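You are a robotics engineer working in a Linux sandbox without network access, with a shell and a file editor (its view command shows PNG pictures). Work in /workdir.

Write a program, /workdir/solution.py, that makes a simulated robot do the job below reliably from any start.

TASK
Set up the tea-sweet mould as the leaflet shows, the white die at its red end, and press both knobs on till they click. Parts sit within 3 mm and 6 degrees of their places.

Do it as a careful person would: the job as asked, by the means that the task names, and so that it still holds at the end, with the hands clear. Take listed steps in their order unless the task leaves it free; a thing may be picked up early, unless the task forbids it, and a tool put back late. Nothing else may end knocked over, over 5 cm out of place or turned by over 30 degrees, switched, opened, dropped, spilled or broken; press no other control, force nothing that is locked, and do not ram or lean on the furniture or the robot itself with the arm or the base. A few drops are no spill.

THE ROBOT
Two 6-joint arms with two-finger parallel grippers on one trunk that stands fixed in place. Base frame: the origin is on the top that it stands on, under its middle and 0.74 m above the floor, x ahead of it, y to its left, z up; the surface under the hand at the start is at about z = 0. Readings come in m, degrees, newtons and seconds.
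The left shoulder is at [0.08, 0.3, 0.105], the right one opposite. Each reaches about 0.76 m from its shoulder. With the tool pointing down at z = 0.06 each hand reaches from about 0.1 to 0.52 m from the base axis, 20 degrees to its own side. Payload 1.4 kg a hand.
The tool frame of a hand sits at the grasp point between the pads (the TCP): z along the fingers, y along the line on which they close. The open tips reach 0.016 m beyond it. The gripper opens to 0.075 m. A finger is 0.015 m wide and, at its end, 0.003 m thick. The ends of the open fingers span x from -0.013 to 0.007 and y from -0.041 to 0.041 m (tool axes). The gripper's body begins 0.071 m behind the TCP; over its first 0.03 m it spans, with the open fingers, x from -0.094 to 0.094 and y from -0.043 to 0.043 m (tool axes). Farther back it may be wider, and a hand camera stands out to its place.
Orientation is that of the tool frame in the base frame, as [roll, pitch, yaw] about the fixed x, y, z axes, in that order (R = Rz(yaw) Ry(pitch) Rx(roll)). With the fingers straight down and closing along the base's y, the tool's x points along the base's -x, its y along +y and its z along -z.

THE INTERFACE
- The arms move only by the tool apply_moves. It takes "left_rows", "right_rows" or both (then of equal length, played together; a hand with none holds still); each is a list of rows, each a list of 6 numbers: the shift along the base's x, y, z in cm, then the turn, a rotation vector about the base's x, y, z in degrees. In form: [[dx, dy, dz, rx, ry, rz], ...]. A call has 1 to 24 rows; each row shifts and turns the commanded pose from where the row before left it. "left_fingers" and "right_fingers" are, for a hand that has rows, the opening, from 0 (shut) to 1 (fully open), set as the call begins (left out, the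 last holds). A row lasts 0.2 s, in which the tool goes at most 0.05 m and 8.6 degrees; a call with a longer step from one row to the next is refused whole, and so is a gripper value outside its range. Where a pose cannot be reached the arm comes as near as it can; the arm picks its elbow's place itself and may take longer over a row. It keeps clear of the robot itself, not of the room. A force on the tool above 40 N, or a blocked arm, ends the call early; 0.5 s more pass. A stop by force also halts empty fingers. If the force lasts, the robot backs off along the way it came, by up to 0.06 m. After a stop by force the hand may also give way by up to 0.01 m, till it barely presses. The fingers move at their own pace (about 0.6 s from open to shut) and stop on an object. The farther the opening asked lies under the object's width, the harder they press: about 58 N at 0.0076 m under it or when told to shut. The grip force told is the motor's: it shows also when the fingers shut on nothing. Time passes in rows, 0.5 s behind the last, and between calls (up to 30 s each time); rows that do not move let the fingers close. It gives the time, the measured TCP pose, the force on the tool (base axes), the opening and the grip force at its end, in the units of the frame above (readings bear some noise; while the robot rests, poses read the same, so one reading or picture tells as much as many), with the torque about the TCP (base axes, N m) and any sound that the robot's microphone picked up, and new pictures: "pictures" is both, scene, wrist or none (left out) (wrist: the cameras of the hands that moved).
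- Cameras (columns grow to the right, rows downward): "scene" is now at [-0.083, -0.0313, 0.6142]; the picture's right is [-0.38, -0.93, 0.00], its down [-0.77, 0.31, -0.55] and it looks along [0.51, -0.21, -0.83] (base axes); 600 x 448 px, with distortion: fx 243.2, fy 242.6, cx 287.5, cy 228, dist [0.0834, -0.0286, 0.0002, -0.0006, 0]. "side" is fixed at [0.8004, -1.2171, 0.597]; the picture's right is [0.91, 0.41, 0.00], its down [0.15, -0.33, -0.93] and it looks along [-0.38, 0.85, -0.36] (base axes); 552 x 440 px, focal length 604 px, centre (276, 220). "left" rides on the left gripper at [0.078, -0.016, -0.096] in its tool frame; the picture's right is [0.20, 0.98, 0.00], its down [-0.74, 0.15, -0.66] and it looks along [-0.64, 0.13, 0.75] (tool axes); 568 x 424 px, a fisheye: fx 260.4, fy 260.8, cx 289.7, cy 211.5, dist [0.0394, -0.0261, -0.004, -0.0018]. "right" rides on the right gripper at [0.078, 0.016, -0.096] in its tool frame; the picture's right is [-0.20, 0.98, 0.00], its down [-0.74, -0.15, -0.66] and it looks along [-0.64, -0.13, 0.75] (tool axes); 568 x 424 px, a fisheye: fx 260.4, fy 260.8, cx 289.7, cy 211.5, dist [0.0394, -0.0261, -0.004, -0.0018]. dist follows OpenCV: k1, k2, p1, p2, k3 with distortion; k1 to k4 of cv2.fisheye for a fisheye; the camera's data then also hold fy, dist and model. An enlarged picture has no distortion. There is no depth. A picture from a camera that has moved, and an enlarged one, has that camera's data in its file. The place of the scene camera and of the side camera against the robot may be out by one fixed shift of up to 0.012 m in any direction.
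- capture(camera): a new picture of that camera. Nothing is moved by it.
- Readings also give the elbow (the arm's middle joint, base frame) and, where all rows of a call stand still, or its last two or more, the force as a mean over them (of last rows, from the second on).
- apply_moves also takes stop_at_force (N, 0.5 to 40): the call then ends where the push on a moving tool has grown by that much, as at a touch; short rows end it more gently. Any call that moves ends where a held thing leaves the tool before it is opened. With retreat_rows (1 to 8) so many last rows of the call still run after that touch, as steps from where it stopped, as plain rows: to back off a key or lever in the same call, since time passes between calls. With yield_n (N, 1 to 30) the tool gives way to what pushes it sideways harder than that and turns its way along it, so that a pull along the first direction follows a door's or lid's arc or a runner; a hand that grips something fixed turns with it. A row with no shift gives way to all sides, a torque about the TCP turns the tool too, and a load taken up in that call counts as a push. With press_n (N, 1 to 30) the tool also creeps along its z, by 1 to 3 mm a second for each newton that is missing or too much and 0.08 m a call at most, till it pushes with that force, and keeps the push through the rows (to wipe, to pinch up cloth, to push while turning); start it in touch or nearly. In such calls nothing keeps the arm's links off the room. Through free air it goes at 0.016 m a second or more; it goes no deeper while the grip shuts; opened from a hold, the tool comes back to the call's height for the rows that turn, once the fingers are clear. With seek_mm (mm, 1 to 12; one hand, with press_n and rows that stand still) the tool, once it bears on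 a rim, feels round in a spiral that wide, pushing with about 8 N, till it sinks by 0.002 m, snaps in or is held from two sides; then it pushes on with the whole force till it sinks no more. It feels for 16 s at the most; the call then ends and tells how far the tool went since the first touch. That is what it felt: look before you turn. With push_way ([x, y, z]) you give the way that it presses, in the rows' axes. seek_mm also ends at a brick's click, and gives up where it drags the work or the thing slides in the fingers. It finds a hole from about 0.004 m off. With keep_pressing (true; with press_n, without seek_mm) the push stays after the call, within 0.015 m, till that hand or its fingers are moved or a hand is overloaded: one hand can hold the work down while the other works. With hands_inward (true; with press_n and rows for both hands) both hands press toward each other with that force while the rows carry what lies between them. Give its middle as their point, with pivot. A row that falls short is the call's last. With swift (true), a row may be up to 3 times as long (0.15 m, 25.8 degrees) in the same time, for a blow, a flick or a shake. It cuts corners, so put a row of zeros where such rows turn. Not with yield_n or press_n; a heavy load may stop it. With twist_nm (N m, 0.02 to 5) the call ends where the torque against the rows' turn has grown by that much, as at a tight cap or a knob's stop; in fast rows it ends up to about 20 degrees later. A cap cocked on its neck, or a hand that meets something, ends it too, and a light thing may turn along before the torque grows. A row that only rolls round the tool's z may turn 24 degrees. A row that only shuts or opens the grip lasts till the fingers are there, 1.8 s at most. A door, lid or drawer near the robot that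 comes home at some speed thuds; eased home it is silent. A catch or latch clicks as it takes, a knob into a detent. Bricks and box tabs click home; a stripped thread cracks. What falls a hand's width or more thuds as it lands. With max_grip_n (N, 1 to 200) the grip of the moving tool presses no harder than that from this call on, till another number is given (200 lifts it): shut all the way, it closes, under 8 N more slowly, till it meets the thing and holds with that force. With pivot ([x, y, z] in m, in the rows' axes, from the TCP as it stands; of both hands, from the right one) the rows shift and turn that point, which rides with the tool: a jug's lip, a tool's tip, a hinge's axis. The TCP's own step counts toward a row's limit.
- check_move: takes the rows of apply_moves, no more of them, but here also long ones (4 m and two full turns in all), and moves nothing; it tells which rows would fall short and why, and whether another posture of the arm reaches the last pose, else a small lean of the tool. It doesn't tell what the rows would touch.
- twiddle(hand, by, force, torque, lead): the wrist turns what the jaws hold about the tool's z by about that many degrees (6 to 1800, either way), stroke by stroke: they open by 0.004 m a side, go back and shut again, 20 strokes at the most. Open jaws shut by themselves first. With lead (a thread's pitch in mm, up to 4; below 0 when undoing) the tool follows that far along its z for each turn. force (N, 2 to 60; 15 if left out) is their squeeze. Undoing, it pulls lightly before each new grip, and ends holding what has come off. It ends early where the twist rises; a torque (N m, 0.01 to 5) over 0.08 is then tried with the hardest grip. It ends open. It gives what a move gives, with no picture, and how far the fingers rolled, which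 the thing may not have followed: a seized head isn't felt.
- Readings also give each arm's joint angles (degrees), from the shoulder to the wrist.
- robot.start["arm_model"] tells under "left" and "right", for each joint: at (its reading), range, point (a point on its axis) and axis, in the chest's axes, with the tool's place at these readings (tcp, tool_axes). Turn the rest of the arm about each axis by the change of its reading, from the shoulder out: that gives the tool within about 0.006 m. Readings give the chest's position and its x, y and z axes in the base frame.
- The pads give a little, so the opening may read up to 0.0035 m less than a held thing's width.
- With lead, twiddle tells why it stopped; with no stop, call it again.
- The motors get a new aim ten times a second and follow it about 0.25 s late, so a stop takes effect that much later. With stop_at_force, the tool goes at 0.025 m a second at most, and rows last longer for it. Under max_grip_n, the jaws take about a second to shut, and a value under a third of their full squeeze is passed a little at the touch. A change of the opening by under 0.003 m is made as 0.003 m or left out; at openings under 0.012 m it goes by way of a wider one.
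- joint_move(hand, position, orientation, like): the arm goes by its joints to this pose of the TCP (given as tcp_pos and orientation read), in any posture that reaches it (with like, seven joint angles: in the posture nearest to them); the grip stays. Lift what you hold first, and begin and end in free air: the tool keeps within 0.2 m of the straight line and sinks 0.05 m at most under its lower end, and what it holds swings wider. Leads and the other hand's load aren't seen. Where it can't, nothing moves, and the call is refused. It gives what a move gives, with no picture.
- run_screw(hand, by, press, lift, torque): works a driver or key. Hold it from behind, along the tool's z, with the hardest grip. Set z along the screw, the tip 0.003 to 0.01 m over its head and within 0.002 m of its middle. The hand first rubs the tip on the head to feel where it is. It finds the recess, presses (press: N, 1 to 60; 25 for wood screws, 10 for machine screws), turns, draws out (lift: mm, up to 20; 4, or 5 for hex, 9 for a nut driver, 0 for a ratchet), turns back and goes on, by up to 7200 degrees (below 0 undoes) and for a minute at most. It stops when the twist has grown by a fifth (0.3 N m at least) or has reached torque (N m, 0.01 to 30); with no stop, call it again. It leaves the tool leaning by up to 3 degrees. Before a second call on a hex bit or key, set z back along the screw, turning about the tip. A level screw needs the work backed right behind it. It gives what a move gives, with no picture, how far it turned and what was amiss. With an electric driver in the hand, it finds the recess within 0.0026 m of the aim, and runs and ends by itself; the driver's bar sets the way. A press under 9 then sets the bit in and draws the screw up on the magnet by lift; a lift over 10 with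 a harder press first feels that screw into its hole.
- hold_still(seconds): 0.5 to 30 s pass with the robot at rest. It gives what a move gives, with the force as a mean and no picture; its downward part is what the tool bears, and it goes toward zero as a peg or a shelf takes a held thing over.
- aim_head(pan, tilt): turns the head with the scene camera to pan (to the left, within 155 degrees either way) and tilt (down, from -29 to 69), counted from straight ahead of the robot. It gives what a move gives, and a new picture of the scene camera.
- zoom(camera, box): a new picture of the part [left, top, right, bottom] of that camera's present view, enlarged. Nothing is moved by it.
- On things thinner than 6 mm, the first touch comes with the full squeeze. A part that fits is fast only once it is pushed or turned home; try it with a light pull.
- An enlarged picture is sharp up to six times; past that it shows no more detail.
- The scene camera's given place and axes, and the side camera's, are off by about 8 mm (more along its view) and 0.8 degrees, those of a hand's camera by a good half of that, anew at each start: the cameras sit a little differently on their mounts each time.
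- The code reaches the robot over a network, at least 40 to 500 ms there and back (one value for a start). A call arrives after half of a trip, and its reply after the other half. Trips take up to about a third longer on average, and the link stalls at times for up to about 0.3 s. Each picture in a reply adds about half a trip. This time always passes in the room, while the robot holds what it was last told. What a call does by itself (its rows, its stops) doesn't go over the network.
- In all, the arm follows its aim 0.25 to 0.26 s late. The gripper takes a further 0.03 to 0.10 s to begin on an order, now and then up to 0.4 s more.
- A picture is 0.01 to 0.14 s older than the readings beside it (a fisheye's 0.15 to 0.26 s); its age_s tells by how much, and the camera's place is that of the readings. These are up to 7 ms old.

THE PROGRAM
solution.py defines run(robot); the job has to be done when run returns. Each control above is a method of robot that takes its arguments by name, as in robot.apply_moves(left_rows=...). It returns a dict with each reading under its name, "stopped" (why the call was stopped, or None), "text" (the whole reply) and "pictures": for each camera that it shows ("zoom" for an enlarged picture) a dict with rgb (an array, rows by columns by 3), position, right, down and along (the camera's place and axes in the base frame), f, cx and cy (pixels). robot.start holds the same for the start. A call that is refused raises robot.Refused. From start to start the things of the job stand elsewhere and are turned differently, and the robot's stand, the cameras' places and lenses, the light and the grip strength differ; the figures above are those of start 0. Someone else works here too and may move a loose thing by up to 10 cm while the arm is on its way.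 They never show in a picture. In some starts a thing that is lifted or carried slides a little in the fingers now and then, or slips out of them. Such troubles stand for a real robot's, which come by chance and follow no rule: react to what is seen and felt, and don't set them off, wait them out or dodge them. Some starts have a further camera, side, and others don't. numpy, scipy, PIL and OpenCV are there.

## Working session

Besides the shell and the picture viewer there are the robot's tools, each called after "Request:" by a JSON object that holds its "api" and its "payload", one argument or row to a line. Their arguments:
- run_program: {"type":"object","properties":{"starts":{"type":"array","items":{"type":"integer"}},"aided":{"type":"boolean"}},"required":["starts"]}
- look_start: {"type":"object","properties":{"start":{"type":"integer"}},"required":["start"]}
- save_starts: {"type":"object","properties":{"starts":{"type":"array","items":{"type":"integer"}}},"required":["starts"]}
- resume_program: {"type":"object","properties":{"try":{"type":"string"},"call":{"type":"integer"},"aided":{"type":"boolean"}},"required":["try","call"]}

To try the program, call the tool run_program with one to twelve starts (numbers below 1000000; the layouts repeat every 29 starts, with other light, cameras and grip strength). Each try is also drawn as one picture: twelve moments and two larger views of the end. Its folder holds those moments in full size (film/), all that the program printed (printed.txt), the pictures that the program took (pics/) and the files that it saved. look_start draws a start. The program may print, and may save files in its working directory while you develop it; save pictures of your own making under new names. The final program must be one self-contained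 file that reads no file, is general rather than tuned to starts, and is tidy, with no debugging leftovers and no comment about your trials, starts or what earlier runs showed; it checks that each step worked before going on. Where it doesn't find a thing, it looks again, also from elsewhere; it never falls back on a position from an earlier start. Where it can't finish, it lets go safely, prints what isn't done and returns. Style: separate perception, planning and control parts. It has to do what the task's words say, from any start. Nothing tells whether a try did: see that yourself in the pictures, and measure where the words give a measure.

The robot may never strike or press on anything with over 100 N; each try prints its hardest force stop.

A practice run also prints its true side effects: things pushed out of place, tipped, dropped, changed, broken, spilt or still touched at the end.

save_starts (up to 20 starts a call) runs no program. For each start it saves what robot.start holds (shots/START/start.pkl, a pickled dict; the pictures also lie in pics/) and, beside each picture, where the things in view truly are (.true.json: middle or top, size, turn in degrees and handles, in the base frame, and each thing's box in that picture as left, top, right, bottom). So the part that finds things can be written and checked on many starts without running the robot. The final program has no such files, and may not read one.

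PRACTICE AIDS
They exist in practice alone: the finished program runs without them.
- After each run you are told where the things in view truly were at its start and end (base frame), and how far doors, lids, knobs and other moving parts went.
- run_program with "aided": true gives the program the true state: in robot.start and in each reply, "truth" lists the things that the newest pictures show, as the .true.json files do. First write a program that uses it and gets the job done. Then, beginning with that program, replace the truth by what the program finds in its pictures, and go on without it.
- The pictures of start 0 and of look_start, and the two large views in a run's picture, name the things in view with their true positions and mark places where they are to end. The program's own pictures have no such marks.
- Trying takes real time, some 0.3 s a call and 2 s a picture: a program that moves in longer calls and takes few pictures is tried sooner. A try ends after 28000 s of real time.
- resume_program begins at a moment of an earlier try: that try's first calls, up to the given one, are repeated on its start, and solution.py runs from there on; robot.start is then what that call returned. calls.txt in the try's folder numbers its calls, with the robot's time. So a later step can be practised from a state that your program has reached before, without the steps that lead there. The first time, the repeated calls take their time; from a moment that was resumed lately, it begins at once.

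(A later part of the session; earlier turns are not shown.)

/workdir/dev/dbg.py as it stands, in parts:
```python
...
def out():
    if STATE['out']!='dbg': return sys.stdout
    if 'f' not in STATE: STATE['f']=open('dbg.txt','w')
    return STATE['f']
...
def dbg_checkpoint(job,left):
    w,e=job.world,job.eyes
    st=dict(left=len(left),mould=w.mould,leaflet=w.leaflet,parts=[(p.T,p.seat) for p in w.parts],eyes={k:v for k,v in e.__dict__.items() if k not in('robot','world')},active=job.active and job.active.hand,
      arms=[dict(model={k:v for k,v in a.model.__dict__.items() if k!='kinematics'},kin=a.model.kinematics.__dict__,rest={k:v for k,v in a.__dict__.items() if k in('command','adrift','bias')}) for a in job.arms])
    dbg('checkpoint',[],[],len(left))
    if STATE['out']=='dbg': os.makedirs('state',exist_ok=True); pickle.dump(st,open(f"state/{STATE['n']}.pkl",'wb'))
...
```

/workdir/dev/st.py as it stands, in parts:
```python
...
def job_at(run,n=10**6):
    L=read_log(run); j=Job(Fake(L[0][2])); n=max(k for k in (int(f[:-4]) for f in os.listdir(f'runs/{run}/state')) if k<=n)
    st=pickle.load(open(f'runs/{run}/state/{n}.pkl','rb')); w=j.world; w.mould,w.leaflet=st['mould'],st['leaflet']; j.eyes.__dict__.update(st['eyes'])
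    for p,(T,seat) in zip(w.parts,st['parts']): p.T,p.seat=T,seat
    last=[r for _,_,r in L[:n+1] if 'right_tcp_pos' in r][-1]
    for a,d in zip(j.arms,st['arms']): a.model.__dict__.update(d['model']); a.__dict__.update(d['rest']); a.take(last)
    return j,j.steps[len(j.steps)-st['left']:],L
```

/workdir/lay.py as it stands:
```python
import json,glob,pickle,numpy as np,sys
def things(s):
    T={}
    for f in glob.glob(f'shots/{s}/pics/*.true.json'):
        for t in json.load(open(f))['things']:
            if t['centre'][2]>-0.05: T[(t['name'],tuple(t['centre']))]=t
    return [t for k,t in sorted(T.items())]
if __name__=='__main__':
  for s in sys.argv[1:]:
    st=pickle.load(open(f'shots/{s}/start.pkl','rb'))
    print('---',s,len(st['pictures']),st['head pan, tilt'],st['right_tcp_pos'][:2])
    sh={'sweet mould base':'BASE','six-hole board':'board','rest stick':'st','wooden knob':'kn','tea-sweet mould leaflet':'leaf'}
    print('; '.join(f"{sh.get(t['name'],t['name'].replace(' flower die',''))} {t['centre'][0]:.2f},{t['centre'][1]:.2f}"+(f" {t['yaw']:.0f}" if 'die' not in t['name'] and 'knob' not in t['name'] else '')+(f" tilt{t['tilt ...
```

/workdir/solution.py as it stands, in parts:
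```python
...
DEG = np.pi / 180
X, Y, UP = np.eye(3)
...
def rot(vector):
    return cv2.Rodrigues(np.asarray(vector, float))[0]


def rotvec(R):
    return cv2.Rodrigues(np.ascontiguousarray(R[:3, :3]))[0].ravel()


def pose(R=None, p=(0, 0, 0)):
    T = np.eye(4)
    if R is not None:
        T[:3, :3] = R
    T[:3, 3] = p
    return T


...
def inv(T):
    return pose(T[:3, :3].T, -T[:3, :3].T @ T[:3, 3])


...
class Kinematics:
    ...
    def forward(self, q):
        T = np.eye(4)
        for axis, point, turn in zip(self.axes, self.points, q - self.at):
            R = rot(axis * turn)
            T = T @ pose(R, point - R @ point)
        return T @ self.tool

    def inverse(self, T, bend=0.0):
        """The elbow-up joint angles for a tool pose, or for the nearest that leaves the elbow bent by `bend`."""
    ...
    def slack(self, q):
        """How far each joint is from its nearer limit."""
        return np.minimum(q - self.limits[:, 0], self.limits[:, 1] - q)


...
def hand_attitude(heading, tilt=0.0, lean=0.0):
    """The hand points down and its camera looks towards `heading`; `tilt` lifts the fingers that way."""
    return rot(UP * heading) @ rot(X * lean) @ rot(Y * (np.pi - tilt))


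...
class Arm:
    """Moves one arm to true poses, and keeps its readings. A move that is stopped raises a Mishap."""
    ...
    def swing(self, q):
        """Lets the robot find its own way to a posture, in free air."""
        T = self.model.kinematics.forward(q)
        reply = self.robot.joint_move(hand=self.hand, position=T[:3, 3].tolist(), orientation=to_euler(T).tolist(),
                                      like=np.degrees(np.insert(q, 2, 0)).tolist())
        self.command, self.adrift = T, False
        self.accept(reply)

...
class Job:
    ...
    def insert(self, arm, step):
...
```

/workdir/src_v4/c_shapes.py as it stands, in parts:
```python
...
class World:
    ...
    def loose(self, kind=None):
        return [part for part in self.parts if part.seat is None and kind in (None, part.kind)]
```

```bash
cd /workdir && cat src/h_job.py; cat dev/ed.py dev/st.py dev/rp.py dev/u5.py dev/calls.py dev/env.py
```

```text
class Job:
    """Does the leaflet's steps one by one, and checks each before it goes on."""

    HOVER = 0.065
    TRIES = 8
    PRESSES = (18, 26, 33)      # N
    PECKS = np.array([(0, 0), (2.5, 0), (-2.5, 0), (0, 2.5), (0, -2.5), (0, 0), (3, 3), (-3, -3), (3, -3), (-3, 3)]) * MM
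    HEAD_AIMS = ((-15, 58), (-30, 52), (0, 52))

    def __init__(self, robot):
        self.robot = robot
        self.steps = leaflet_steps()
        self.world = World(self.steps)
        self.arms = [Arm(robot, "right"), Arm(robot, "left")]
        self.eyes = Eyes(robot, self.world)
        self.planner = Planner(self.world, self.arms)
        self.active = None      # the arm that is out over the table

    # ----- getting about -----

    def travel(self, arm, q):
        if self.active not in (None, arm):
            self.park()
        self.active = arm
        arm.bias *= 0.7
        arm.follow(self.planner.route(arm, q))

    def park(self):
        if self.active:
            self.travel(self.active, self.planner.parking(self.active))
            self.active = None

    # ----- getting to know the table -----

    def prepare(self):
        if self.world.mould is None:
            for arm in self.arms:
                arm.swing(self.planner.parking(arm))
        self.park()
        for pan, tilt in self.HEAD_AIMS:
            self.robot.aim_head(pan=pan, tilt=tilt)
            if self.eyes.find_fixtures():
                break
        else:
            raise Mishap("the mould and its leaflet are not in sight")
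        right, left = self.arms
        self.calibrate(right, (0.012, 0.012, DEG))
        self.park()
        self.eyes.register_scene()
        self.eyes.survey()
        self.calibrate(left, (0.0005, 0.0005, 0.1 * DEG))

    def calibrate(self, arm, mould_spread):
        guess, moulds, fingers = self.world.mould, [], []
        for q in self.planner.viewpoints(arm):
            self.travel(arm, q)
            self.eyes.sight_mould(arm, moulds, fingers)
            if moulds:
                self.world.move_mould(calibrate(arm.model, moulds, fingers, guess, mould_spread))
            if len(moulds) == 6:
                break
        dbg("calibrated", [], [], len(moulds), len(fingers), np.degrees(arm.model.offsets), untwist(arm.model.mount_error) * S6, self.world.mould[:2, 3] * 1000, yaw_of(self.world.mould) / DEG) #DBG
        if len(moulds) < 3:
            raise Mishap(f"the {arm.hand} hand's camera does not find the mould")

    def find(self, step):
        """A loose part for this step. If none is known, the hands' cameras search the table."""
        def known():
            return [part for part in self.world.loose(step.kind) if part.T is not None]

        if not known():
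            for arm, q in self.planner.lookouts(self.eyes.hiding_places()):
                self.travel(arm, q)
                self.eyes.look_around(arm)
                if known():
                    break
            else:
                raise Mishap(f"no {step.kind.name} is to be found")
        return min(known(), key=lambda part: gap(part.T, self.world.mould @ step.seat))

    # ----- taking a part -----

    def look_at(self, arm, part):
        if not self.eyes.look_at(arm, part):
            raise Mishap(f"the {part.kind.name} is not where it was")

    def plan_from_above(self, part, step):
        """Takes a closer look at a part that seems impossible to take, and plans again."""
        for arm, q in self.planner.lookouts([part.T[:3, 3] * (1, 1, 0)]):
            self.travel(arm, q)
            self.look_at(arm, part)
        plan = self.planner.transfer(part, step, self.eyes.bare)
        if plan is None:
            self.eyes.doubt(part, part.T)
            raise Mishap(f"no hand can take the {part.kind.name}")
        return plan

    def approach(self, part, step):
        """Brings an open hand just over the part. Gives the plan for it, and the hand's height over its grip."""
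        plan = None
        for _ in range(7):
            last, plan = plan, self.planner.transfer(part, step, self.eyes.bare, plan)
            if plan is None:
                plan = self.plan_from_above(part, step)
            arm, seen = plan.arm, part.T
            dbg("plan " + part.kind.name, [], [], arm.hand, round(plan.cost, 2), np.degrees(arm.model.joints(plan.pick)), "tilt", np.degrees(np.arcsin(plan.hold[0, 2])), plan.lean / DEG, plan.hold[:3, 3] * 1000, None if plan.spot is None else plan.spot[:3, 3]) #DBG
            if not (last and last.arm is arm and alike(last.pick, plan.pick, 20 * MM, 17 * DEG)):
                self.travel(arm, arm.model.nearest_joints(shifted(plan.pick, UP * self.HOVER)))
                if abs(arm.opening - wide_opening(part.kind)) > 3 * MM:
                    arm.grip(wide_opening(part.kind))
                self.look_at(arm, part)
                continue
            height = apply(seen, part.kind.solid.vertices)[:, 2].max() - apply(plan.pick, Hand.TIP)[:, 2].min() + 8 * MM
            arm.settle(shifted(plan.pick, UP * height), 2 * MM)
            self.look_at(arm, part)
            if alike(seen, part.T, 6 * MM, 6 * DEG):
                plan.pick = part.T @ inv(seen) @ plan.pick
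                return plan, height
        raise Mishap(f"the {part.kind.name} does not stay in one place")

    def pick(self, part, step):
        """Takes the part, and gives the plan that it was taken for."""
        plan, height = self.approach(part, step)
        arm, kind = plan.arm, part.kind
        part.T = None
        for stage, linger, fade in ((max(height - 22 * MM, 2 * MM), 2, 0.7), (0.0, 8, 0.3)):
            lag = arm.plumb(plan.pick, stage, 2 * MM, linger, (0.8, fade)) - stage
            if lag > (8.5 if stage else 3) * MM:
                lag = arm.plumb(plan.pick, stage - 3 * MM, 3 * MM, 8, (1.0, 0.5)) - stage
                dbg("second descent", [], [], stage * 1000, lag * 1000) #DBG
            if lag > (8.5 if stage else 5) * MM:
                raise Mishap(f"the fingers met something on their way to the {kind.name}")
        arm.grip(0)
        dbg("grip", [], [], arm.opening * 1000, arm.reply[arm.hand + "_gripper_force"], (arm.tool[:3, 3] - plan.pick[:3, 3]) * 1000) #DBG
        if not arm.grips(kind, abs(plan.lean) * 20 * MM):
            arm.grip(wide_opening(kind))
            raise Mishap(f"the fingers missed the {kind.name}")
        arm.load = Load(part, shifted(plan.carried, (plan.hold @ inv(plan.pick))[:3, :3] @ (arm.tool - plan.pick)[:3, 3] * (1, 0, 1)))
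        return plan

    # ----- setting a part down -----

    def carry(self, arm, goal, entry, offset):
        """Brings the held part to this offset from `goal`, and gives the turn of it that the hand is set for."""
        kind, hold = arm.load.part.kind, arm.load.hold
        T = self.planner.placing(arm, kind, hold, goal, entry, -MM)[1]
        if T is None:
            raise Mishap(f"the hand has no room to set the {kind.name} down")
        self.travel(arm, arm.model.nearest_joints(shifted(T, offset)))
        if not arm.grips(kind):
            raise Mishap(f"the {kind.name} has slipped out")
        return inv(goal) @ T @ inv(hold)

    def let_go(self, arm):
        kind, arm.load = arm.load.part.kind, None
        arm.relax()
        arm.grip(loose_opening(kind))
        arm.plumb(arm.tool, 0.05, 4 * MM, 0, (0.7, 0.7))

    def set_down(self, arm, spot):
        part = arm.load.part
        T = spot @ self.carry(arm, spot, 0.0, UP * 0.025) @ arm.load.hold
        arm.settle(shifted(T, UP * 10 * MM), 3 * MM, 1)
        arm.plumb(T, -4 * MM, shake=(0.7, 0.3))
        part.T = self.eyes.at_rest(part.kind, arm.held)
        dbg("set down", [], [], part.T[:3, 3] * 1000, arm.reply[arm.hand + "_contact_force"]) #DBG
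        self.let_go(arm)

    # ----- putting a part into the mould -----

    def present(self, arm, step):
        """Carries the held part to the mould and measures both. Gives the mould's pose and the part's seat in it."""
        for _ in range(3):
            mould, hold = self.world.mould, arm.load.hold
            offset = UP * (step.entry + 20 * MM)
            if step.kind is BOARD:      # held straight over the mould, the board would hide it
                offset = offset + UP * 10 * MM - mould[:3, 1] * 0.085
            seat = step.seat @ self.carry(arm, mould @ step.seat, step.entry, offset)
            base = self.eyes.inspect(arm, mould, spreads(6, 1.5))
            if not base.good(60, 0.6):
                raise Mishap("the mould is not where it was")
            self.world.move_mould(base.T)
            if alike(hold, arm.load.hold, 5 * MM, 4 * DEG) and alike(mould, base.T, 12 * MM, 4 * DEG):
                return base.T, seat
        raise Mishap(f"the {step.kind.name} does not stay put in the fingers")

    def line_up(self, arm, step, mould, seat):
        """Brings the held part to rest just over its seat. Gives the mould's pose as measured from there."""
        solid = step.kind.solid
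        foot, height = solid.vertices[solid.vertices[:, 2] < -solid.half[-1] + MM], step.entry + 4 * MM + 0.025 * solid.half[0]
        tolerance = 2 * MM + 0.003 * solid.half[0]
        for _ in range(3):
            arm.settle(shifted(mould @ seat @ arm.load.hold, UP * height), tolerance)
            mould = self.eyes.inspect(arm, mould, spreads(1, 0.25)).T
            miss = np.linalg.norm((apply(inv(mould @ seat) @ arm.held, foot) - foot)[:, :2], axis=1).max()
            dbg("aim", [], [], miss * 1000, untwist(inv(mould @ seat) @ arm.held) * S6) #DBG
            if miss < tolerance:
                break
        return mould

    @staticmethod
    def push_in(arm, step, goal):
        """Lowers the held part into its seat; `goal` is the tool's pose there. Tells whether it got home."""
        for stage, enough in ((step.entry - 9 * MM, max(step.entry - 3.5 * MM, 3 * MM)), (-3 * MM, 3 * MM)):
            height = arm.plumb(goal, stage, 1.3 * MM, 6, (0.7, 0.8))
            dbg("lowered", [], [], stage * 1000, untwist(inv(goal @ inv(arm.load.hold)) @ arm.held) * S6, arm.reply[arm.hand + "_contact_force"]) #DBG
            if height > enough:     # caught on a rim: the aim follows where the rim's slope has led the part
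                goal = shifted(goal, (arm.tool - goal)[:3, 3] * (1, 1, 0))
                height = arm.plumb(goal, stage - 4 * MM, 3 * MM, 10, (1.0, 0.9))
                dbg("followed", [], [], height * 1000, arm.reply[arm.hand + "_contact_force"]) #DBG
            if height > enough:
                return False
        return True

    @staticmethod
    def centre(arm, goal):
        """Slides the held stick to the middle of its groove."""
        along, aim = (goal @ inv(arm.load.hold))[:3, 0], goal
        for _ in range(3):
            miss = (arm.tool - goal)[:3, 3] @ along
            dbg("centre", [], [], miss * 1000) #DBG
            if abs(miss) < 0.9 * MM:
                break
            aim = shifted(aim, -0.8 * miss * along)
            arm.plumb(aim, -MM, 3 * MM, 9, (0.8, 0.3))

    def click(self, arm, point):
        """Presses on this point of the knob ever harder until it is heard to snap on."""
        for force in self.PRESSES:
            if not arm.snapped:
                arm.press(point, force)

    def thumb(self, arm, goal):
        """Presses with the shut fingertips on the top of a knob that stands on its peg at `goal`."""
        tip = apply(arm.tool, (0, 0, Hand.TIP[:, 2].max()))
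        top = apply(goal, UP * (KNOB.depth(goal) + 4 * MM))
        T = shifted(arm.tool, top - tip + UP * (tip[2] - apply(arm.tool, Hand.TIP)[:, 2].min()))
        arm.grip(0)
        arm.settle(shifted(T, UP * 8 * MM), 1.5 * MM)
        arm.plumb(T, -4 * MM, shake=(0.7, 0.3))
        self.click(arm, top)
        arm.plumb(arm.tool, 0.05, 4 * MM, 0, (0.7, 0.7))
        arm.grip(loose_opening(KNOB))

    def insert(self, arm, step):
        part, arm.snapped = arm.load.part, False
        mould, seat = self.present(arm, step)
        for count, offset in enumerate(self.PECKS):
            if count % 5 == 0:
                mould = self.line_up(arm, step, mould, seat)
            goal = mould @ seat @ arm.load.hold
            if self.push_in(arm, step, shifted(goal, (mould @ seat)[:3, :2] @ offset)) or arm.snapped:
                break
            arm.plumb(goal, step.entry + 7 * MM, 3 * MM, 2)
        else:
            raise Mishap(f"the {step.title} does not go into its place")
        if step.kind is STICK:
            self.centre(arm, goal)
        if step.kind is KNOB:
            self.click(arm, arm.held[:3, 3])
        self.let_go(arm)
        if step.kind is KNOB and not arm.snapped:
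            self.thumb(arm, mould @ seat)
        self.confirm(arm, step, part, seat, mould)

    def confirm(self, arm, step, part, seat, mould):
        """Looks whether the part that was let go sits in its place."""
        found = seat if arm.snapped else self.eyes.check(arm, step.kind, seat, mould)
        if found is None:
            raise Mishap(f"the {step.title} is not in its place")
        slid, _, proud = (inv(seat) @ found)[:3, 3] * (step.kind is STICK, 0, step.kind is KNOB)
        if abs(slid) > 2.2 * MM or proud > 0.5 * MM or not alike(seat, found, 4 * MM, 5 * DEG):
            part.T = self.eyes.at_rest(step.kind, self.world.mould @ found)
            raise Mishap(f"the {step.title} does not sit well in its place")
        part.seat = seat @ flat_pose(slid, 0)
        self.world.move_mould(self.world.mould)

    # ----- the whole job -----

    def do(self, step):
        for _ in range(3):
            plan = self.pick(self.find(step), step)
            if plan.spot is None:
                return self.insert(plan.arm, step)
            self.set_down(plan.arm, plan.spot)
        raise Mishap(f"no grip brings the {step.title} to its place")

    def clear_hands(self):
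        """Sets down what is held, and takes the hand away from the table."""
        arm = self.active
        if arm:
            arm.relax()
            if arm.load and not arm.grips(arm.load.part.kind):
                arm.load = None
            if arm.load:
                arm.plumb(arm.tool, 0.04, 3 * MM, 0)
                self.set_down(arm, self.planner.lay_by(arm, self.eyes.bare))
            self.park()

    def recover(self):
        if self.eyes.ready:
            self.clear_hands()
            self.eyes.survey()

    def persist(self, task):
        """Tries a task until it works, with a fresh look at the table after each mishap."""
        for attempt in range(self.TRIES):
            try:
                if attempt:
                    self.recover()
                task()
                return True
            except Exception as mishap:
                print("Trouble:", mishap)
                dbg_trace(mishap) #DBG
        return False

    def run(self):
        left = list(self.steps)
        if dbg_resume(self, left) or self.persist(self.prepare): #DBG
        if self.persist(self.prepare): #FINAL
            while left and self.persist(lambda: self.do(left[0])):
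                left.pop(0)
                dbg_checkpoint(self, left) #DBG
        self.persist(self.clear_hands)
        print("Not done: " + ", ".join(step.title for step in left) if left else "The mould is set up.")


def run(robot):
    robot = dbg_wrap(robot) #DBG
    Job(robot).run()
def sub(f,a,b):
    f='/workdir/src/'+[n for n in __import__('os').listdir('/workdir/src') if n.startswith(f)][0]
    s=open(f).read(); assert s.count(a)==1,(f,a,s.count(a)); open(f,'w').write(s.replace(a,b))
def cut(f,a,b,new):
    f='/workdir/src/'+[n for n in __import__('os').listdir('/workdir/src') if n.startswith(f)][0]
    s=open(f).read(); assert s.count(a)==1,(f,a,s.count(a)); i=s.index(a); j=s.index(b,i+1) if b else len(s); open(f,'w').write(s[:i]+new+s[j:])
"""job_at(run, n): the Job as it was at the last checkpoint up to call n."""
exec(open('/workdir/dev/env.py').read())
import os
from lay import things
class Fake:
    def __init__(s,st): s.start=st
def job_at(run,n=10**6):
    L=read_log(run); j=Job(Fake(L[0][2])); n=max(k for k in (int(f[:-4]) for f in os.listdir(f'runs/{run}/state')) if k<=n)
    st=pickle.load(open(f'runs/{run}/state/{n}.pkl','rb')); w=j.world; w.mould,w.leaflet=st['mould'],st['leaflet']; j.eyes.__dict__.update(st['eyes'])
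    for p,(T,seat) in zip(w.parts,st['parts']): p.T,p.seat=T,seat
    last=[r for _,_,r in L[:n+1] if 'right_tcp_pos' in r][-1]
    for a,d in zip(j.arms,st['arms']): a.model.__dict__.update(d['model']); a.__dict__.update(d['rest']); a.take(last)
    return j,j.steps[len(j.steps)-st['left']:],L
exec(open('/workdir/dev/env.py').read())
import shutil; shutil.rmtree('/workdir/v/dbg',ignore_errors=True)
try: run(Replay(sys.argv[1]))
except End: pass
exec(open('/workdir/dev/env.py').read())
from lay import things
class Fake:
    def __init__(s,st): s.start=st
def truth_job(s):
    st=pickle.load(open(f'shots/{s}/start.pkl','rb')); j=Job(Fake(st)); w=j.world
    for t in things(s):
        n=t['name']; T=flat_pose(*t['centre'],t['yaw']*DEG)
        if 'base' in n: w.mould=levelled(T)
        elif 'leaflet' in n: w.leaflet=levelled(T)@flat_pose(0,-.0965)
        elif 'tray' not in n:
            k=STICK if 'stick' in n else KNOB if 'knob' in n else BOARD if 'board' in n else DIES[DIE_ORDER.index(n.split()[0])]
            free=[p for p in w.loose(k) if p.T is None]
            if free: free[0].T=T@flat_pose(0,0,0,np.pi/2*(k is STICK))
    if w.leaflet is None: w.leaflet=w.mould@flat_pose(0,.22)
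    return j
if __name__=='__main__':
  spots=np.array([(x,y,0) for x in np.arange(.1,.22,.01) for y in np.arange(-.2,.1,.01)]+[(x,y,0) for x in np.arange(.2,.4,.01) for y in np.arange(-.62,-.55,.01)])
  for s in sys.argv[1:]:
    j=truth_job(s); t0=time.time(); out=[len(j.planner.viewpoints(a)) for a in j.arms]
    for step in j.steps:
        ps=[p for p in j.world.loose(step.kind) if p.T is not None]
        if not ps: out.append('?'); continue
        p=min(ps,key=lambda p:gap(p.T,j.world.mould@step.seat)); txt=''
        for _ in range(3):
            pl=j.planner.transfer(p,step,spots)
            if pl is None: txt+=f'NONE{p.T[:2,3]}'; break
            txt+=f"{pl.arm.hand[0]}{np.degrees(np.arcsin(pl.carried[0,2])):.0f}{f"L{pl.lean/DEG:.0f}S{np.degrees(np.arctan2(-pl.hold[0,1],pl.hold[1,1])):.0f}" if abs(pl.hold[1,1])<.999 else ""}({pl.cost:.0f})"
            if pl.spot is None: break
            p.T=pl.spot; txt+='>'
        out.append(txt); p.seat=step.seat; j.world.move_mould(j.world.mould)
    print(s,*out,f'{time.time()-t0:.0f}s')
exec(open('/workdir/dev/env.py').read())
run,a,b=sys.argv[1],int(sys.argv[2]),int(sys.argv[3]); L=read_log(run)
for i in range(a,min(b+1,len(L))):
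    n,k,r=L[i]
    if n in('capture','zoom'): print(i,n); continue
    h='left' if 'left_rows' in k or k.get('hand')=='left' else 'right'
    rows=np.array(k.get(h+'_rows',[[0]*6]))
    print(i,n,h,len(rows),'sum',rows.sum(0).round(2),{x:y for x,y in k.items() if 'rows' not in x and x not in('like','orientation')},'->',r.get('t'),np.array(r.get(h+'_tcp_pos',[0]))*1000,r.get(h+'_contact_force'),r.get(h+'_gripper_width'),r.get('stopped'),r.get('heard'),r.get('refused'))
import sys,glob,pickle,time
sys.path.insert(0,'/workdir'); sys.path.insert(0,'/workdir/dev')
from dbg import *
STATE["out"]="/workdir/v/dbg"
for _f in sorted(glob.glob('/workdir/src/*.py')): exec(compile(''.join(l if '#FINAL' not in l else '\n' for l in open(_f)),_f,'exec'))
from mont import mont
np.set_printoptions(linewidth=200,suppress=True,precision=2)
S6=np.array([1e3]*3+[180/np.pi]*3)
def load(run):
    L=pickle.load(open(f'/workdir/runs/{run}/log.pkl','rb')); out=[]; last=None
    for n,k,r in L:
        if 'right_tcp_pos' in r: last=r
        for c,P in r.get('pictures',{}).items(): out.append((k.get('camera',c),c=='zoom',P,last,n))
    return L,out
def overlay(v,items,sc=1.5,crop=None):
    im=np.clip(v.image-4,0,255); im=np.where((v.hidden>0)[...,None],im*.75+[30,0,30],im).astype(np.uint8); im=cv2.resize(im,None,fx=sc,fy=sc,interpolation=cv2.INTER_CUBIC)
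    for shape,T in items:
        for q in project_edges(v,T,shape)[1]: cv2.circle(im,tuple((((q+.5)*sc-.5)*8).round().astype(int).tolist()),6,(0,255,255),-1,cv2.LINE_AA,3)
    if crop is not None: im=im[int(crop[1]*sc):int(crop[3]*sc),int(crop[0]*sc):int(crop[2]*sc)]
    return im
PAL={"table":(90,130,130),"white":(255,255,255),"black":(0,0,0),"blue":(0,0,255),"green":(0,220,0),"pink":(255,130,220),"yellow":(255,255,0),"rosewood":(130,0,40),"tray wood":(90,60,20),"mould wood":(230,120,30),"light wood":(230,200,130),"red":(255,0,0)}
def classes(v): return sum(v.share(c)[...,None]*np.array(PAL[c]) for c in COLOURS).astype(np.uint8)
```

```bash
cd /workdir/dev && python - <<'E'
s=open('dbg.py').read()
s=s.replace("if k not in('robot','world')},active","if k not in('robot','world','decoys')},active")
open('dbg.py','w').write(s)
E
cd /workdir; grep -n "knob\|MISHAP\|reply" runs/016_start153/dbg.txt | cut -c1-330 | tail -50; cat runs/016_start153/printed.txt | cut -c1-300
```

```text
216:[356 898s] reply: None ['right hand out of reach, approached as far as the arm can: row 2 (row 2: joint 4 at its end (1 is at the shoulder); short by 0.019 m and 1.0 degrees)'] ['right hand out of reach, approached as far as the arm can', 'truth']
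221:[364 898s] plan knob: right 2.95 [-78.1  -14.69 144.6   59.5   84.66  34.99] tilt -12.0 0.0 [2.08 0.   9.29] None
222:[365 905s] reply: None ['right hand out of reach, approached as far as the arm can: row 1 (row 1: joint 4 at its end (1 is at the shoulder); short by 0.018 m and 5.0 degrees)'] ['right hand out of reach, approached as far as the arm can', 'truth']
223:[367 905s] look knob: 0.92 [ 127.18 -392.44   12.87] [-0.14  1.13  0.01] 1.0
224:[367 905s] plan knob: right 2.49 [-77.87 -14.84 144.71  59.6   84.71  34.68] tilt -12.0 0.0 [2.08 0.   9.29] None
225:[369 911s] reply: None ["right hand out of reach, approached as far as the arm can: row 4 (row 4: the arm would meet the robot's body; short by 0.008 m and 3.0 degrees)"] ['right hand out of reach, approached as far as the arm can', 'truth']
227:[370 912s] MISHAP: Mishap('something holds the right hand back')
228:[372 915s] reply: None ['right hand out of reach, approached as far as the arm can: row 2 (row 2: joint 4 at its end (1 is at the shoulder); short by 0.022 m and 2.0 degrees)'] ['right hand out of reach, approached as far as the arm can', 'truth']
233:[380 915s] plan knob: right 3.01 [-77.87 -14.84 144.71  59.6   84.71  34.68] tilt -12.0 0.0 [2.08 0.   9.29] None
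234:[381 922s] reply: None ['right hand out of reach, approached as far as the arm can: row 1 (row 1: joint 4 at its end (1 is at the shoulder); short by 0.019 m and 5.0 degrees)'] ['right hand out of reach, approached as far as the arm can', 'truth']
235:[383 922s] look knob: 0.92 [ 127.17 -392.85   12.86] [-0.01 -0.41 -0.01] 1.0
236:[383 922s] plan knob: right 2.45 [-77.23 -14.27 144.32  59.57  84.9   33.51] tilt -12.0 0.0 [2.08 0.   9.29] None
237:[385 927s] reply: None ["right hand out of reach, approached as far as the arm can: row 4 (row 4: the arm would meet the robot's body; short by 0.007 m and 2.0 degrees)"] ['right hand out of reach, approached as far as the arm can', 'truth']
239:[386 928s] MISHAP: Mishap('something holds the right hand back')
240:[388 931s] reply: None ['right hand out of reach, approached as far as the arm can: row 2 (row 2: joint 4 at its end (1 is at the shoulder); short by 0.021 m and 1.0 degrees)'] ['right hand out of reach, approached as far as the arm can', 'truth']
245:[396 931s] plan knob: right 2.93 [-77.23 -14.27 144.32  59.57  84.9   33.51] tilt -12.0 0.0 [2.08 0.   9.29] None
246:[397 939s] reply: None ['right hand out of reach, approached as far as the arm can: row 1 (row 1: joint 4 at its end (1 is at the shoulder); short by 0.018 m and 5.0 degrees)'] ['right hand out of reach, approached as far as the arm can', 'truth']
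247:[399 939s] look knob: 0.92 [ 127.08 -392.62   12.86] [-0.08  0.23 -0.  ] 1.0
248:[399 939s] plan knob: right 2.44 [-77.2  -14.3  144.34  59.59  84.91  33.42] tilt -12.0 0.0 [2.08 0.   9.29] None
249:[401 944s] reply: None ["right hand out of reach, approached as far as the arm can: row 4 (row 4: the arm would meet the robot's body; short by 0.008 m and 3.0 degrees)"] ['right hand out of reach, approached as far as the arm can', 'truth']
251:[402 945s] MISHAP: Mishap('something holds the right hand back')
252:[404 948s] reply: None ['right hand out of reach, approached as far as the arm can: row 2 (row 2: joint 4 at its end (1 is at the shoulder); short by 0.02 m and 1.0 degrees)'] ['right hand out of reach, approached as far as the arm can', 'truth']
257:[412 948s] plan knob: right 2.95 [-77.2  -14.3  144.34  59.59  84.91  33.42] tilt -12.0 0.0 [2.08 0.   9.29] None
258:[413 956s] reply: None ['right hand out of reach, approached as far as the arm can: row 1 (row 1: joint 4 at its end (1 is at the shoulder); short by 0.019 m and 5.0 degrees)'] ['right hand out of reach, approached as far as the arm can', 'truth']
259:[415 956s] look knob: 0.91 [ 127.37 -392.49   12.87] [0.29 0.14 0.01] 1.0
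260:[415 956s] plan knob: right 2.59 [-76.28 -13.77 143.98  59.59  85.12  32.16] tilt -12.0 0.0 [2.08 0.   9.29] None
261:[417 961s] reply: None ["right hand out of reach, approached as far as the arm can: row 4 (row 4: the arm would meet the robot's body; short by 0.008 m and 3.0 degrees)"] ['right hand out of reach, approached as far as the arm can', 'truth']
263:[418 962s] MISHAP: Mishap('something holds the right hand back')
264:[420 965s] reply: None ['right hand out of reach, approached as far as the arm can: row 2 (row 2: joint 4 at its end (1 is at the shoulder); short by 0.022 m and 2.0 degrees)'] ['right hand out of reach, approached as far as the arm can', 'truth']
269:[428 965s] plan knob: right 3.08 [-76.28 -13.77 143.98  59.59  85.12  32.16] tilt -12.0 0.0 [2.08 0.   9.29] None
270:[429 973s] reply: None ['right hand out of reach, approached as far as the arm can: row 1 (row 1: joint 4 at its end (1 is at the shoulder); short by 0.018 m and 5.0 degrees)'] ['right hand out of reach, approached as far as the arm can', 'truth']
271:[431 973s] look knob: 0.92 [ 127.12 -392.71   12.88] [-0.25 -0.22  0.01] 1.0
272:[431 973s] plan knob: right 2.6 [-76.31 -13.68 143.92  59.6   85.16  31.94] tilt -12.0 0.0 [2.08 0.   9.29] None
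273:[433 978s] reply: None ["right hand out of reach, approached as far as the arm can: row 4 (row 4: the arm would meet the robot's body; short by 0.009 m and 3.0 degrees)"] ['right hand out of reach, approached as far as the arm can', 'truth']
275:[434 979s] MISHAP: Mishap('something holds the right hand back')
276:[436 982s] reply: None ['right hand out of reach, approached as far as the arm can: row 2 (row 2: joint 4 at its end (1 is at the shoulder); short by 0.023 m and 2.0 degrees)'] ['right hand out of reach, approached as far as the arm can', 'truth']
281:[444 982s] plan knob: right 3.11 [-76.31 -13.68 143.92  59.6   85.16  31.94] tilt -12.0 0.0 [2.08 0.   9.29] None
282:[445 989s] reply: None ['right hand out of reach, approached as far as the arm can: row 1 (row 1: joint 4 at its end (1 is at the shoulder); short by 0.019 m and 5.0 degrees)'] ['right hand out of reach, approached as far as the arm can', 'truth']
283:[447 989s] look knob: 0.93 [ 127.42 -392.54   12.86] [ 0.3   0.16 -0.02] 1.0
284:[447 989s] plan knob: right 2.83 [-75.34 -13.16 143.56  59.6   85.38  30.63] tilt -12.0 0.0 [2.08 0.   9.29] None
285:[449 994s] reply: None ["right hand out of reach, approached as far as the arm can: row 4 (row 4: the arm would meet the robot's body; short by 0.007 m and 2.0 degrees)"] ['right hand out of reach, approached as far as the arm can', 'truth']
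287:[450 995s] MISHAP: Mishap('something holds the right hand back')
288:[452 998s] reply: None ['right hand out of reach, approached as far as the arm can: row 2 (row 2: joint 4 at its end (1 is at the shoulder); short by 0.02 m and 2.0 degrees)'] ['right hand out of reach, approached as far as the arm can', 'truth']
293:[460 998s] plan knob: right 3.14 [-66.91 -25.26 147.9   57.68  92.45  39.56] tilt 0.0 0.0 [-0.   0.   8.5] None
294:[461 1006s] reply: None ['right hand out of reach, approached as far as the arm can: row 1 (row 1: joint 4 at its end (1 is at the shoulder); short by 0.019 m and 5.0 degrees)'] ['right hand out of reach, approached as far as the arm can', 'truth']
295:[463 1006s] look knob: 0.91 [ 127.17 -392.91   12.85] [-0.24 -0.37 -0.01] 1.0
296:[463 1006s] plan knob: right 3.14 [-67.58 -25.58 148.06  57.82  92.45  41.33] tilt 0.0 0.0 [-0.   0.   8.5] None
297:[465 1011s] reply: None ["right hand out of reach, approached as far as the arm can: row 4 (row 4: the arm would meet the robot's body; short by 0.007 m and 2.0 degrees)"] ['right hand out of reach, approached as far as the arm can', 'truth']
299:[466 1012s] MISHAP: Mishap('something holds the right hand back')
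300:[468 1015s] reply: None ['right hand out of reach, approached as far as the arm can: row 2 (row 2: joint 4 at its end (1 is at the shoulder); short by 0.004 m and 0.0 degrees)'] ['right hand out of reach, approached as far as the arm can', 'truth']
Trouble: something holds the right hand back
Trouble: something holds the right hand back
Trouble: something holds the right hand back
Trouble: something holds the right hand back
Trouble: something holds the right hand back
Trouble: something holds the right hand back
Trouble: something holds the right hand back
Trouble: something holds the right hand back
Not done: knob at the plain end
```

```bash
cd /workdir; cat > dev/z1.py <<'E'
exec(open('/workdir/dev/st.py').read())
j,left,L=job_at('016_start153')
a=j.arms[0]; K=a.model.kinematics
print(np.degrees(K.limits).T, L[0][2]['arm_model']['right']['range'])
print(K.points*1000, K.links*1000, K.wrist_in_tool*1000, K.foot)
print(a.model.foot, np.degrees(a.model.offsets))
for p in j.world.loose(): print(p.kind.name, None if p.T is None else p.T[:3,3]*1000)
for i in range(350,374):
    n,k,r=L[i]
    if 'right_joint angles' in r: print(i,n,len(k.get('right_rows',[])),r['right_joint angles'],np.array(r['right_tcp_pos'])*1000)
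E
python dev/z1.py; ls runs/016_start153 runs/016_start153/film; sed -n 205,222p runs/016_start153/dbg.txt | cut -c1-250
```

```text
[[-148.    -88.     25.75  -88.      2.   -118.  ]
 [ 173.    118.    175.     88.    178.    118.  ]] [[-148.0, 173.0], [-88.0, 118.0], [0.0, 0.0], [2.0, 175.0], [-88.0, 88.0], [2.0, 178.0], [-118.0, 118.0]]
[[  59.9 -299.9   64.1]
 [  73.5 -314.6  105. ]
 [  87.2 -329.5  368.3]
 [ 258.2 -514.7  357.8]
 [ 284.9 -543.7  283.8]
 [ 258.  -514.9  248.5]] [263.3  +20.24j -10.5 +252.07j -74.01  +0.j  ] [ -44.     -0.07 -166.3 ] [ 0.06 -0.3   0.  ]
[ 0.06 -0.3  -0.  ] [-0.35 -0.08  0.22  0.25 -1.88  4.96]
knob None
352 apply_moves 4 [-77.7, -19.5, 0.0, 131.8, 77.1, 84.9, 34.9] [ 121.4 -395.8   87.9]
353 apply_moves 24 [-77.0, -18.6, 0.0, 134.3, 74.5, 85.3, 36.0] [ 121.8 -393.8   75.3]
354 apply_moves 1 [-77.0, -18.6, 0.0, 134.3, 74.5, 85.4, 36.0] [ 121.8 -393.8   75.3]
355 apply_moves 2 [-76.5, -18.5, 0.0, 129.4, 80.3, 85.8, 36.3] [ 121.6 -393.6   97.7]
356 apply_moves 12 [-75.9, -18.2, 0.0, 122.7, 87.2, 86.3, 36.5] [ 121.9 -394.7  126.5]
365 apply_moves 12 [-76.0, -18.3, 0.0, 122.6, 87.4, 86.3, 37.0] [ 122.1 -394.7  127.2]
368 joint_move 0 [-77.6, -19.3, 0.0, 131.8, 77.0, 85.2, 35.3] [ 121.7 -396.3   87.8]
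369 apply_moves 24 [-76.9, -18.2, 0.0, 134.0, 74.8, 85.6, 36.0] [ 121.2 -393.8   75.9]
370 apply_moves 1 [-76.8, -18.2, 0.0, 134.0, 74.8, 85.6, 36.0] [ 121.2 -393.7   75.9]
371 apply_moves 2 [-76.4, -18.1, 0.0, 128.7, 80.9, 86.4, 36.6] [ 120.4 -394.4   99.4]
372 apply_moves 12 [-75.7, -17.6, 0.0, 122.6, 87.2, 87.2, 37.4] [ 120.4 -395.7  125. ]
runs/016_start153:
calls.txt
dbg
dbg.txt
film
film.png
log.pkl
pics
printed.txt
solution.py
state

runs/016_start153/film:
00_0s.png
01_35s.png
02_84s.png
03_135s.png
04_197s.png
05_287s.png
06_450s.png
07_622s.png
08_773s.png
09_898s.png
10_966s.png
11_1015s.png
[343 874s] around:
[345 877s] finds knob: []
[345 877s] around:
[347 881s] finds knob: [(0.88, 128.0, -393.0, 13.0, 1)]
[347 881s] around:
[347 881s] plan knob: right 2.92 [-76.61 -13.87 144.04  59.5   84.96  33.12] tilt -12.0 0.0 [2.08 0.   9.29] None
[351 888s] look knob: 0.91 [ 127.32 -393.58   12.85] [-0.7  -0.3  -0.01] 1.0
[351 888s] plan knob: right 2.44 [-78.1  -14.69 144.6   59.5   84.66  34.99] tilt -12.0 0.0 [2.08 0.   9.29] None
[353 894s] reply: None ["right hand out of reach, approached as far as the arm can: row 4 (row 4: the arm would meet the robot's body; short by 0.008 m and 3.0 degrees)"] ['right hand out of reach, approached as far as the arm can', 'truth']
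[354 895s] settle: [-0.18  0.84 25.6 ] [ 0.9  -1.   -5.26  7.06  0.68  0.88] [-0.02 -0.   -0.04  0.05  0.01  0.04]
[354 895s] MISHAP: Mishap('something holds the right hand back')
[356 898s] reply: None ['right hand out of reach, approached as far as the arm can: row 2 (row 2: joint 4 at its end (1 is at the shoulder); short by 0.019 m and 1.0 degrees)'] ['right hand out of reach, approached as far as the arm can', 'truth']
[358 898s] mould again: 649 679 [ 1.14 -0.35 -0.06 -0.27 -0.05 -0.16]
[358 898s] leaflet: [0.83]
[358 898s] mast: 57 60 0.76 [-7.36  1.85  0.09]
[364 898s] survey:
[364 898s] plan knob: right 2.95 [-78.1  -14.69 144.6   59.5   84.66  34.99] tilt -12.0 0.0 [2.08 0.   9.29] None
[365 905s] reply: None ['right hand out of reach, approached as far as the arm can: row 1 (row 1: joint 4 at its end (1 is at the shoulder); short by 0.018 m and 5.0 degrees)'] ['right hand out of reach, approached as far as the arm can', 'truth']
```

```bash
cd /workdir; cat > dev/exp_self.py <<'E'
import sys,glob,pickle
sys.path.insert(0,'/workdir/dev')
from dbg import *
for _f in sorted(glob.glob('/workdir/src/*.py')): exec(compile(''.join(l if '#FINAL' not in l else '\n' for l in open(_f)),_f,'exec'))
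def run(robot):
    arm=Arm(robot,'right'); K=arm.model.kinematics
    q0=np.radians((-60,5,100,68,90,0)); arm.swing(q0)
    rng=np.random.default_rng(0); out=[]
    while len(out)<260:
        az=rng.uniform(-110,20)*DEG; head=rng.uniform(-120,120)*DEG; tilt=rng.choice([20,10,0,0,-12,-12,-25,-35,-45])*DEG; z=rng.uniform(.02,.1)
        d=rot(UP*az)@X
        Ts=[pose(hand_attitude(az+head,tilt),K.foot+d*r+UP*z) for r in np.arange(.24,.06,-.008)]
        qs=[]
        for T in Ts:
            q=K.inverse(T)
            if K.slack(q).min()<2*DEG:
                if qs: break
                continue
            qs.append(q)
        if len(qs)<6: continue
        path=list(np.linspace(q0,qs[0],5)[1:])+qs[1:][-20:]
        poses=[arm.command]+[K.forward(q) for q in path]
        rows=[np.r_[(B-A)[:3,3]*100,np.degrees(rotvec(B@inv(A)))].tolist() for A,B in zip(poses,poses[1:])]
        try: r=robot.check_move(right_rows=rows)
        except robot.Refused as e: print('refused',e); r={'text':'refused'}
        if len(out)<6: print({k:v for k,v in r.items() if k!='truth'})
        out.append((path,r['text']))
    pickle.dump((out,K.__dict__),open('self.pkl','wb'))
E
cp dev/exp_self.py solution.py
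```

```text
(no output)
```

Request:
{"api": "run_program", "payload": {
  "starts": [153],
  "aided": true
}}

```text
start 153: the program ran to its end; ended at 129 s after 261 calls; force stops 0; side effects: none; picture: runs/017_start153/film.png
truly, at the start (base frame, m): sweet mould base middle [0.283, -0.201, 0.038], turned -86.0 degrees; rest stick middle [0.5, -0.548, 0.011], turned -170.0 degrees; rest stick middle [0.35, -0.49, 0.018], turned 0.0 degrees; white flower die middle [0.324, 0.074, 0.027], turned -89.0 degrees; yellow flower die middle [0.261, 0.137, 0.027], turned -89.0 degrees; green flower die middle [0.591, 0.068, 0.02], turned -34.0 degrees; pink flower die middle [0.262, 0.073, 0.027], turned -89.0 degrees; blue flower die middle [0.385, 0.14, 0.027], turned -89.0 degrees; black flower die middle [0.323, 0.138, 0.027], turned -89.0 degrees; six-hole board middle [0.404, -0.171, 0.01], turned -87.0 degrees; wooden knob middle [0.132, -0.396, 0.013], turned -55.0 degrees; wooden knob middle [0.285, -0.522, 0.02], turned -90.0 degrees; fittings tray middle [0.34, -0.49, 0.006], turned -90.0 degrees; die tray middle [0.324, 0.106, 0.006], turned -89.0 degrees
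truly, at the end (base frame, m): sweet mould base middle [0.283, -0.201, 0.038], turned -86.0 degrees; rest stick middle [0.5, -0.548, 0.011], turned -170.0 degrees; rest stick middle [0.35, -0.49, 0.018], turned 0.0 degrees; white flower die middle [0.324, 0.074, 0.027], turned -89.0 degrees; yellow flower die middle [0.261, 0.137, 0.027], turned -89.0 degrees; green flower die middle [0.591, 0.068, 0.02], turned -34.0 degrees; pink flower die middle [0.262, 0.073, 0.027], turned -89.0 degrees; blue flower die middle [0.385, 0.14, 0.027], turned -89.0 degrees; black flower die middle [0.323, 0.138, 0.027], turned -89.0 degrees; six-hole board middle [0.404, -0.171, 0.01], turned -87.0 degrees; wooden knob middle [0.132, -0.396, 0.013], turned -55.0 degrees; wooden knob middle [0.285, -0.522, 0.02], turned -90.0 degrees; fittings tray middle [0.34, -0.49, 0.006], turned -90.0 degrees; die tray middle [0.324, 0.106, 0.006], turned -89.0 degrees
e arm would meet the robot's body; short by 0.008 m and 0.0 degrees; no clear posture reaches the last pose from here)", 'right hand would fall short': "row 19, 20, 21, 22, 23, 24 (row 19: the arm would meet the robot's body; short by 0.008 m and 0.0 degrees; no clear posture reaches the last pose from here)", 'pictures': {}}
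{'stopped': None, 'text': "right hand would fall short: row 19, 20, 21, 22, 23 (row 19: the arm would meet the robot's body; short by 0.004 m and 0.0 degrees; no clear posture reaches the last pose from here)", 'right hand would fall short': "row 19, 20, 21, 22, 23 (row 19: the arm would meet the robot's body; short by 0.004 m and 0.0 degrees; no clear posture reaches the last pose from here)", 'pictures': {}}
{'stopped': None, 'text': "right hand would fall short: row 20, 21, 22, 23, 24 (row 20: the arm would meet the robot's body; short by 0.01 m and 0.0 degrees; no clear posture reaches the last pose from here)", 'right hand would fall short': "row 20, 21, 22, 23, 24 (row 20: the arm would meet the robot's body; short by 0.01 m and 0.0 degrees; no clear posture reaches the last pose from here)", 'pictures': {}}
{'stopped': None, 'text': "right hand would fall short: row 13, 14, 15, 16, 17, 18, 19, 20, 21, 22, 23, 24 (row 13: the arm would meet the robot's body; short by 0.011 m and 0.0 degrees; no clear posture reaches the last pose from here)", 'right hand would fall short': "row 13, 14, 15, 16, 17, 18, 19, 20, 21, 22, 23, 24 (row 13: the arm would meet the robot's body; short by 0.011 m and 0.0 degrees; no clear posture reaches the last pose from here)", 'pictures': {}}
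{'stopped': None, 'text': "right hand would fall short: row 16, 17, 18, 19, 20, 21, 22, 23, 24 (row 16: the arm would meet the robot's body; short by 0.005 m and 0.0 degrees; no clear posture reaches the last pose from here)", 'right hand would fall short': "row 16, 17, 18, 19, 20, 21, 22, 23, 24 (row 16: the arm would meet the robot's body; short by 0.005 m and 0.0 degrees; no clear posture reaches the last pose from here)", 'pictures': {}}
{'stopped': None, 'text': "right hand would fall short: row 18, 19, 20, 21, 22, 23, 24 (row 18: the arm would meet the robot's body; short by 0.008 m and 0.0 degrees; no clear posture reaches the last pose from here)", 'right hand would fall short': "row 18, 19, 20, 21, 22, 23, 24 (row 18: the arm would meet the robot's body; short by 0.008 m and 0.0 degrees; no clear posture reaches the last pose from here)", 'pictures': {}}
```

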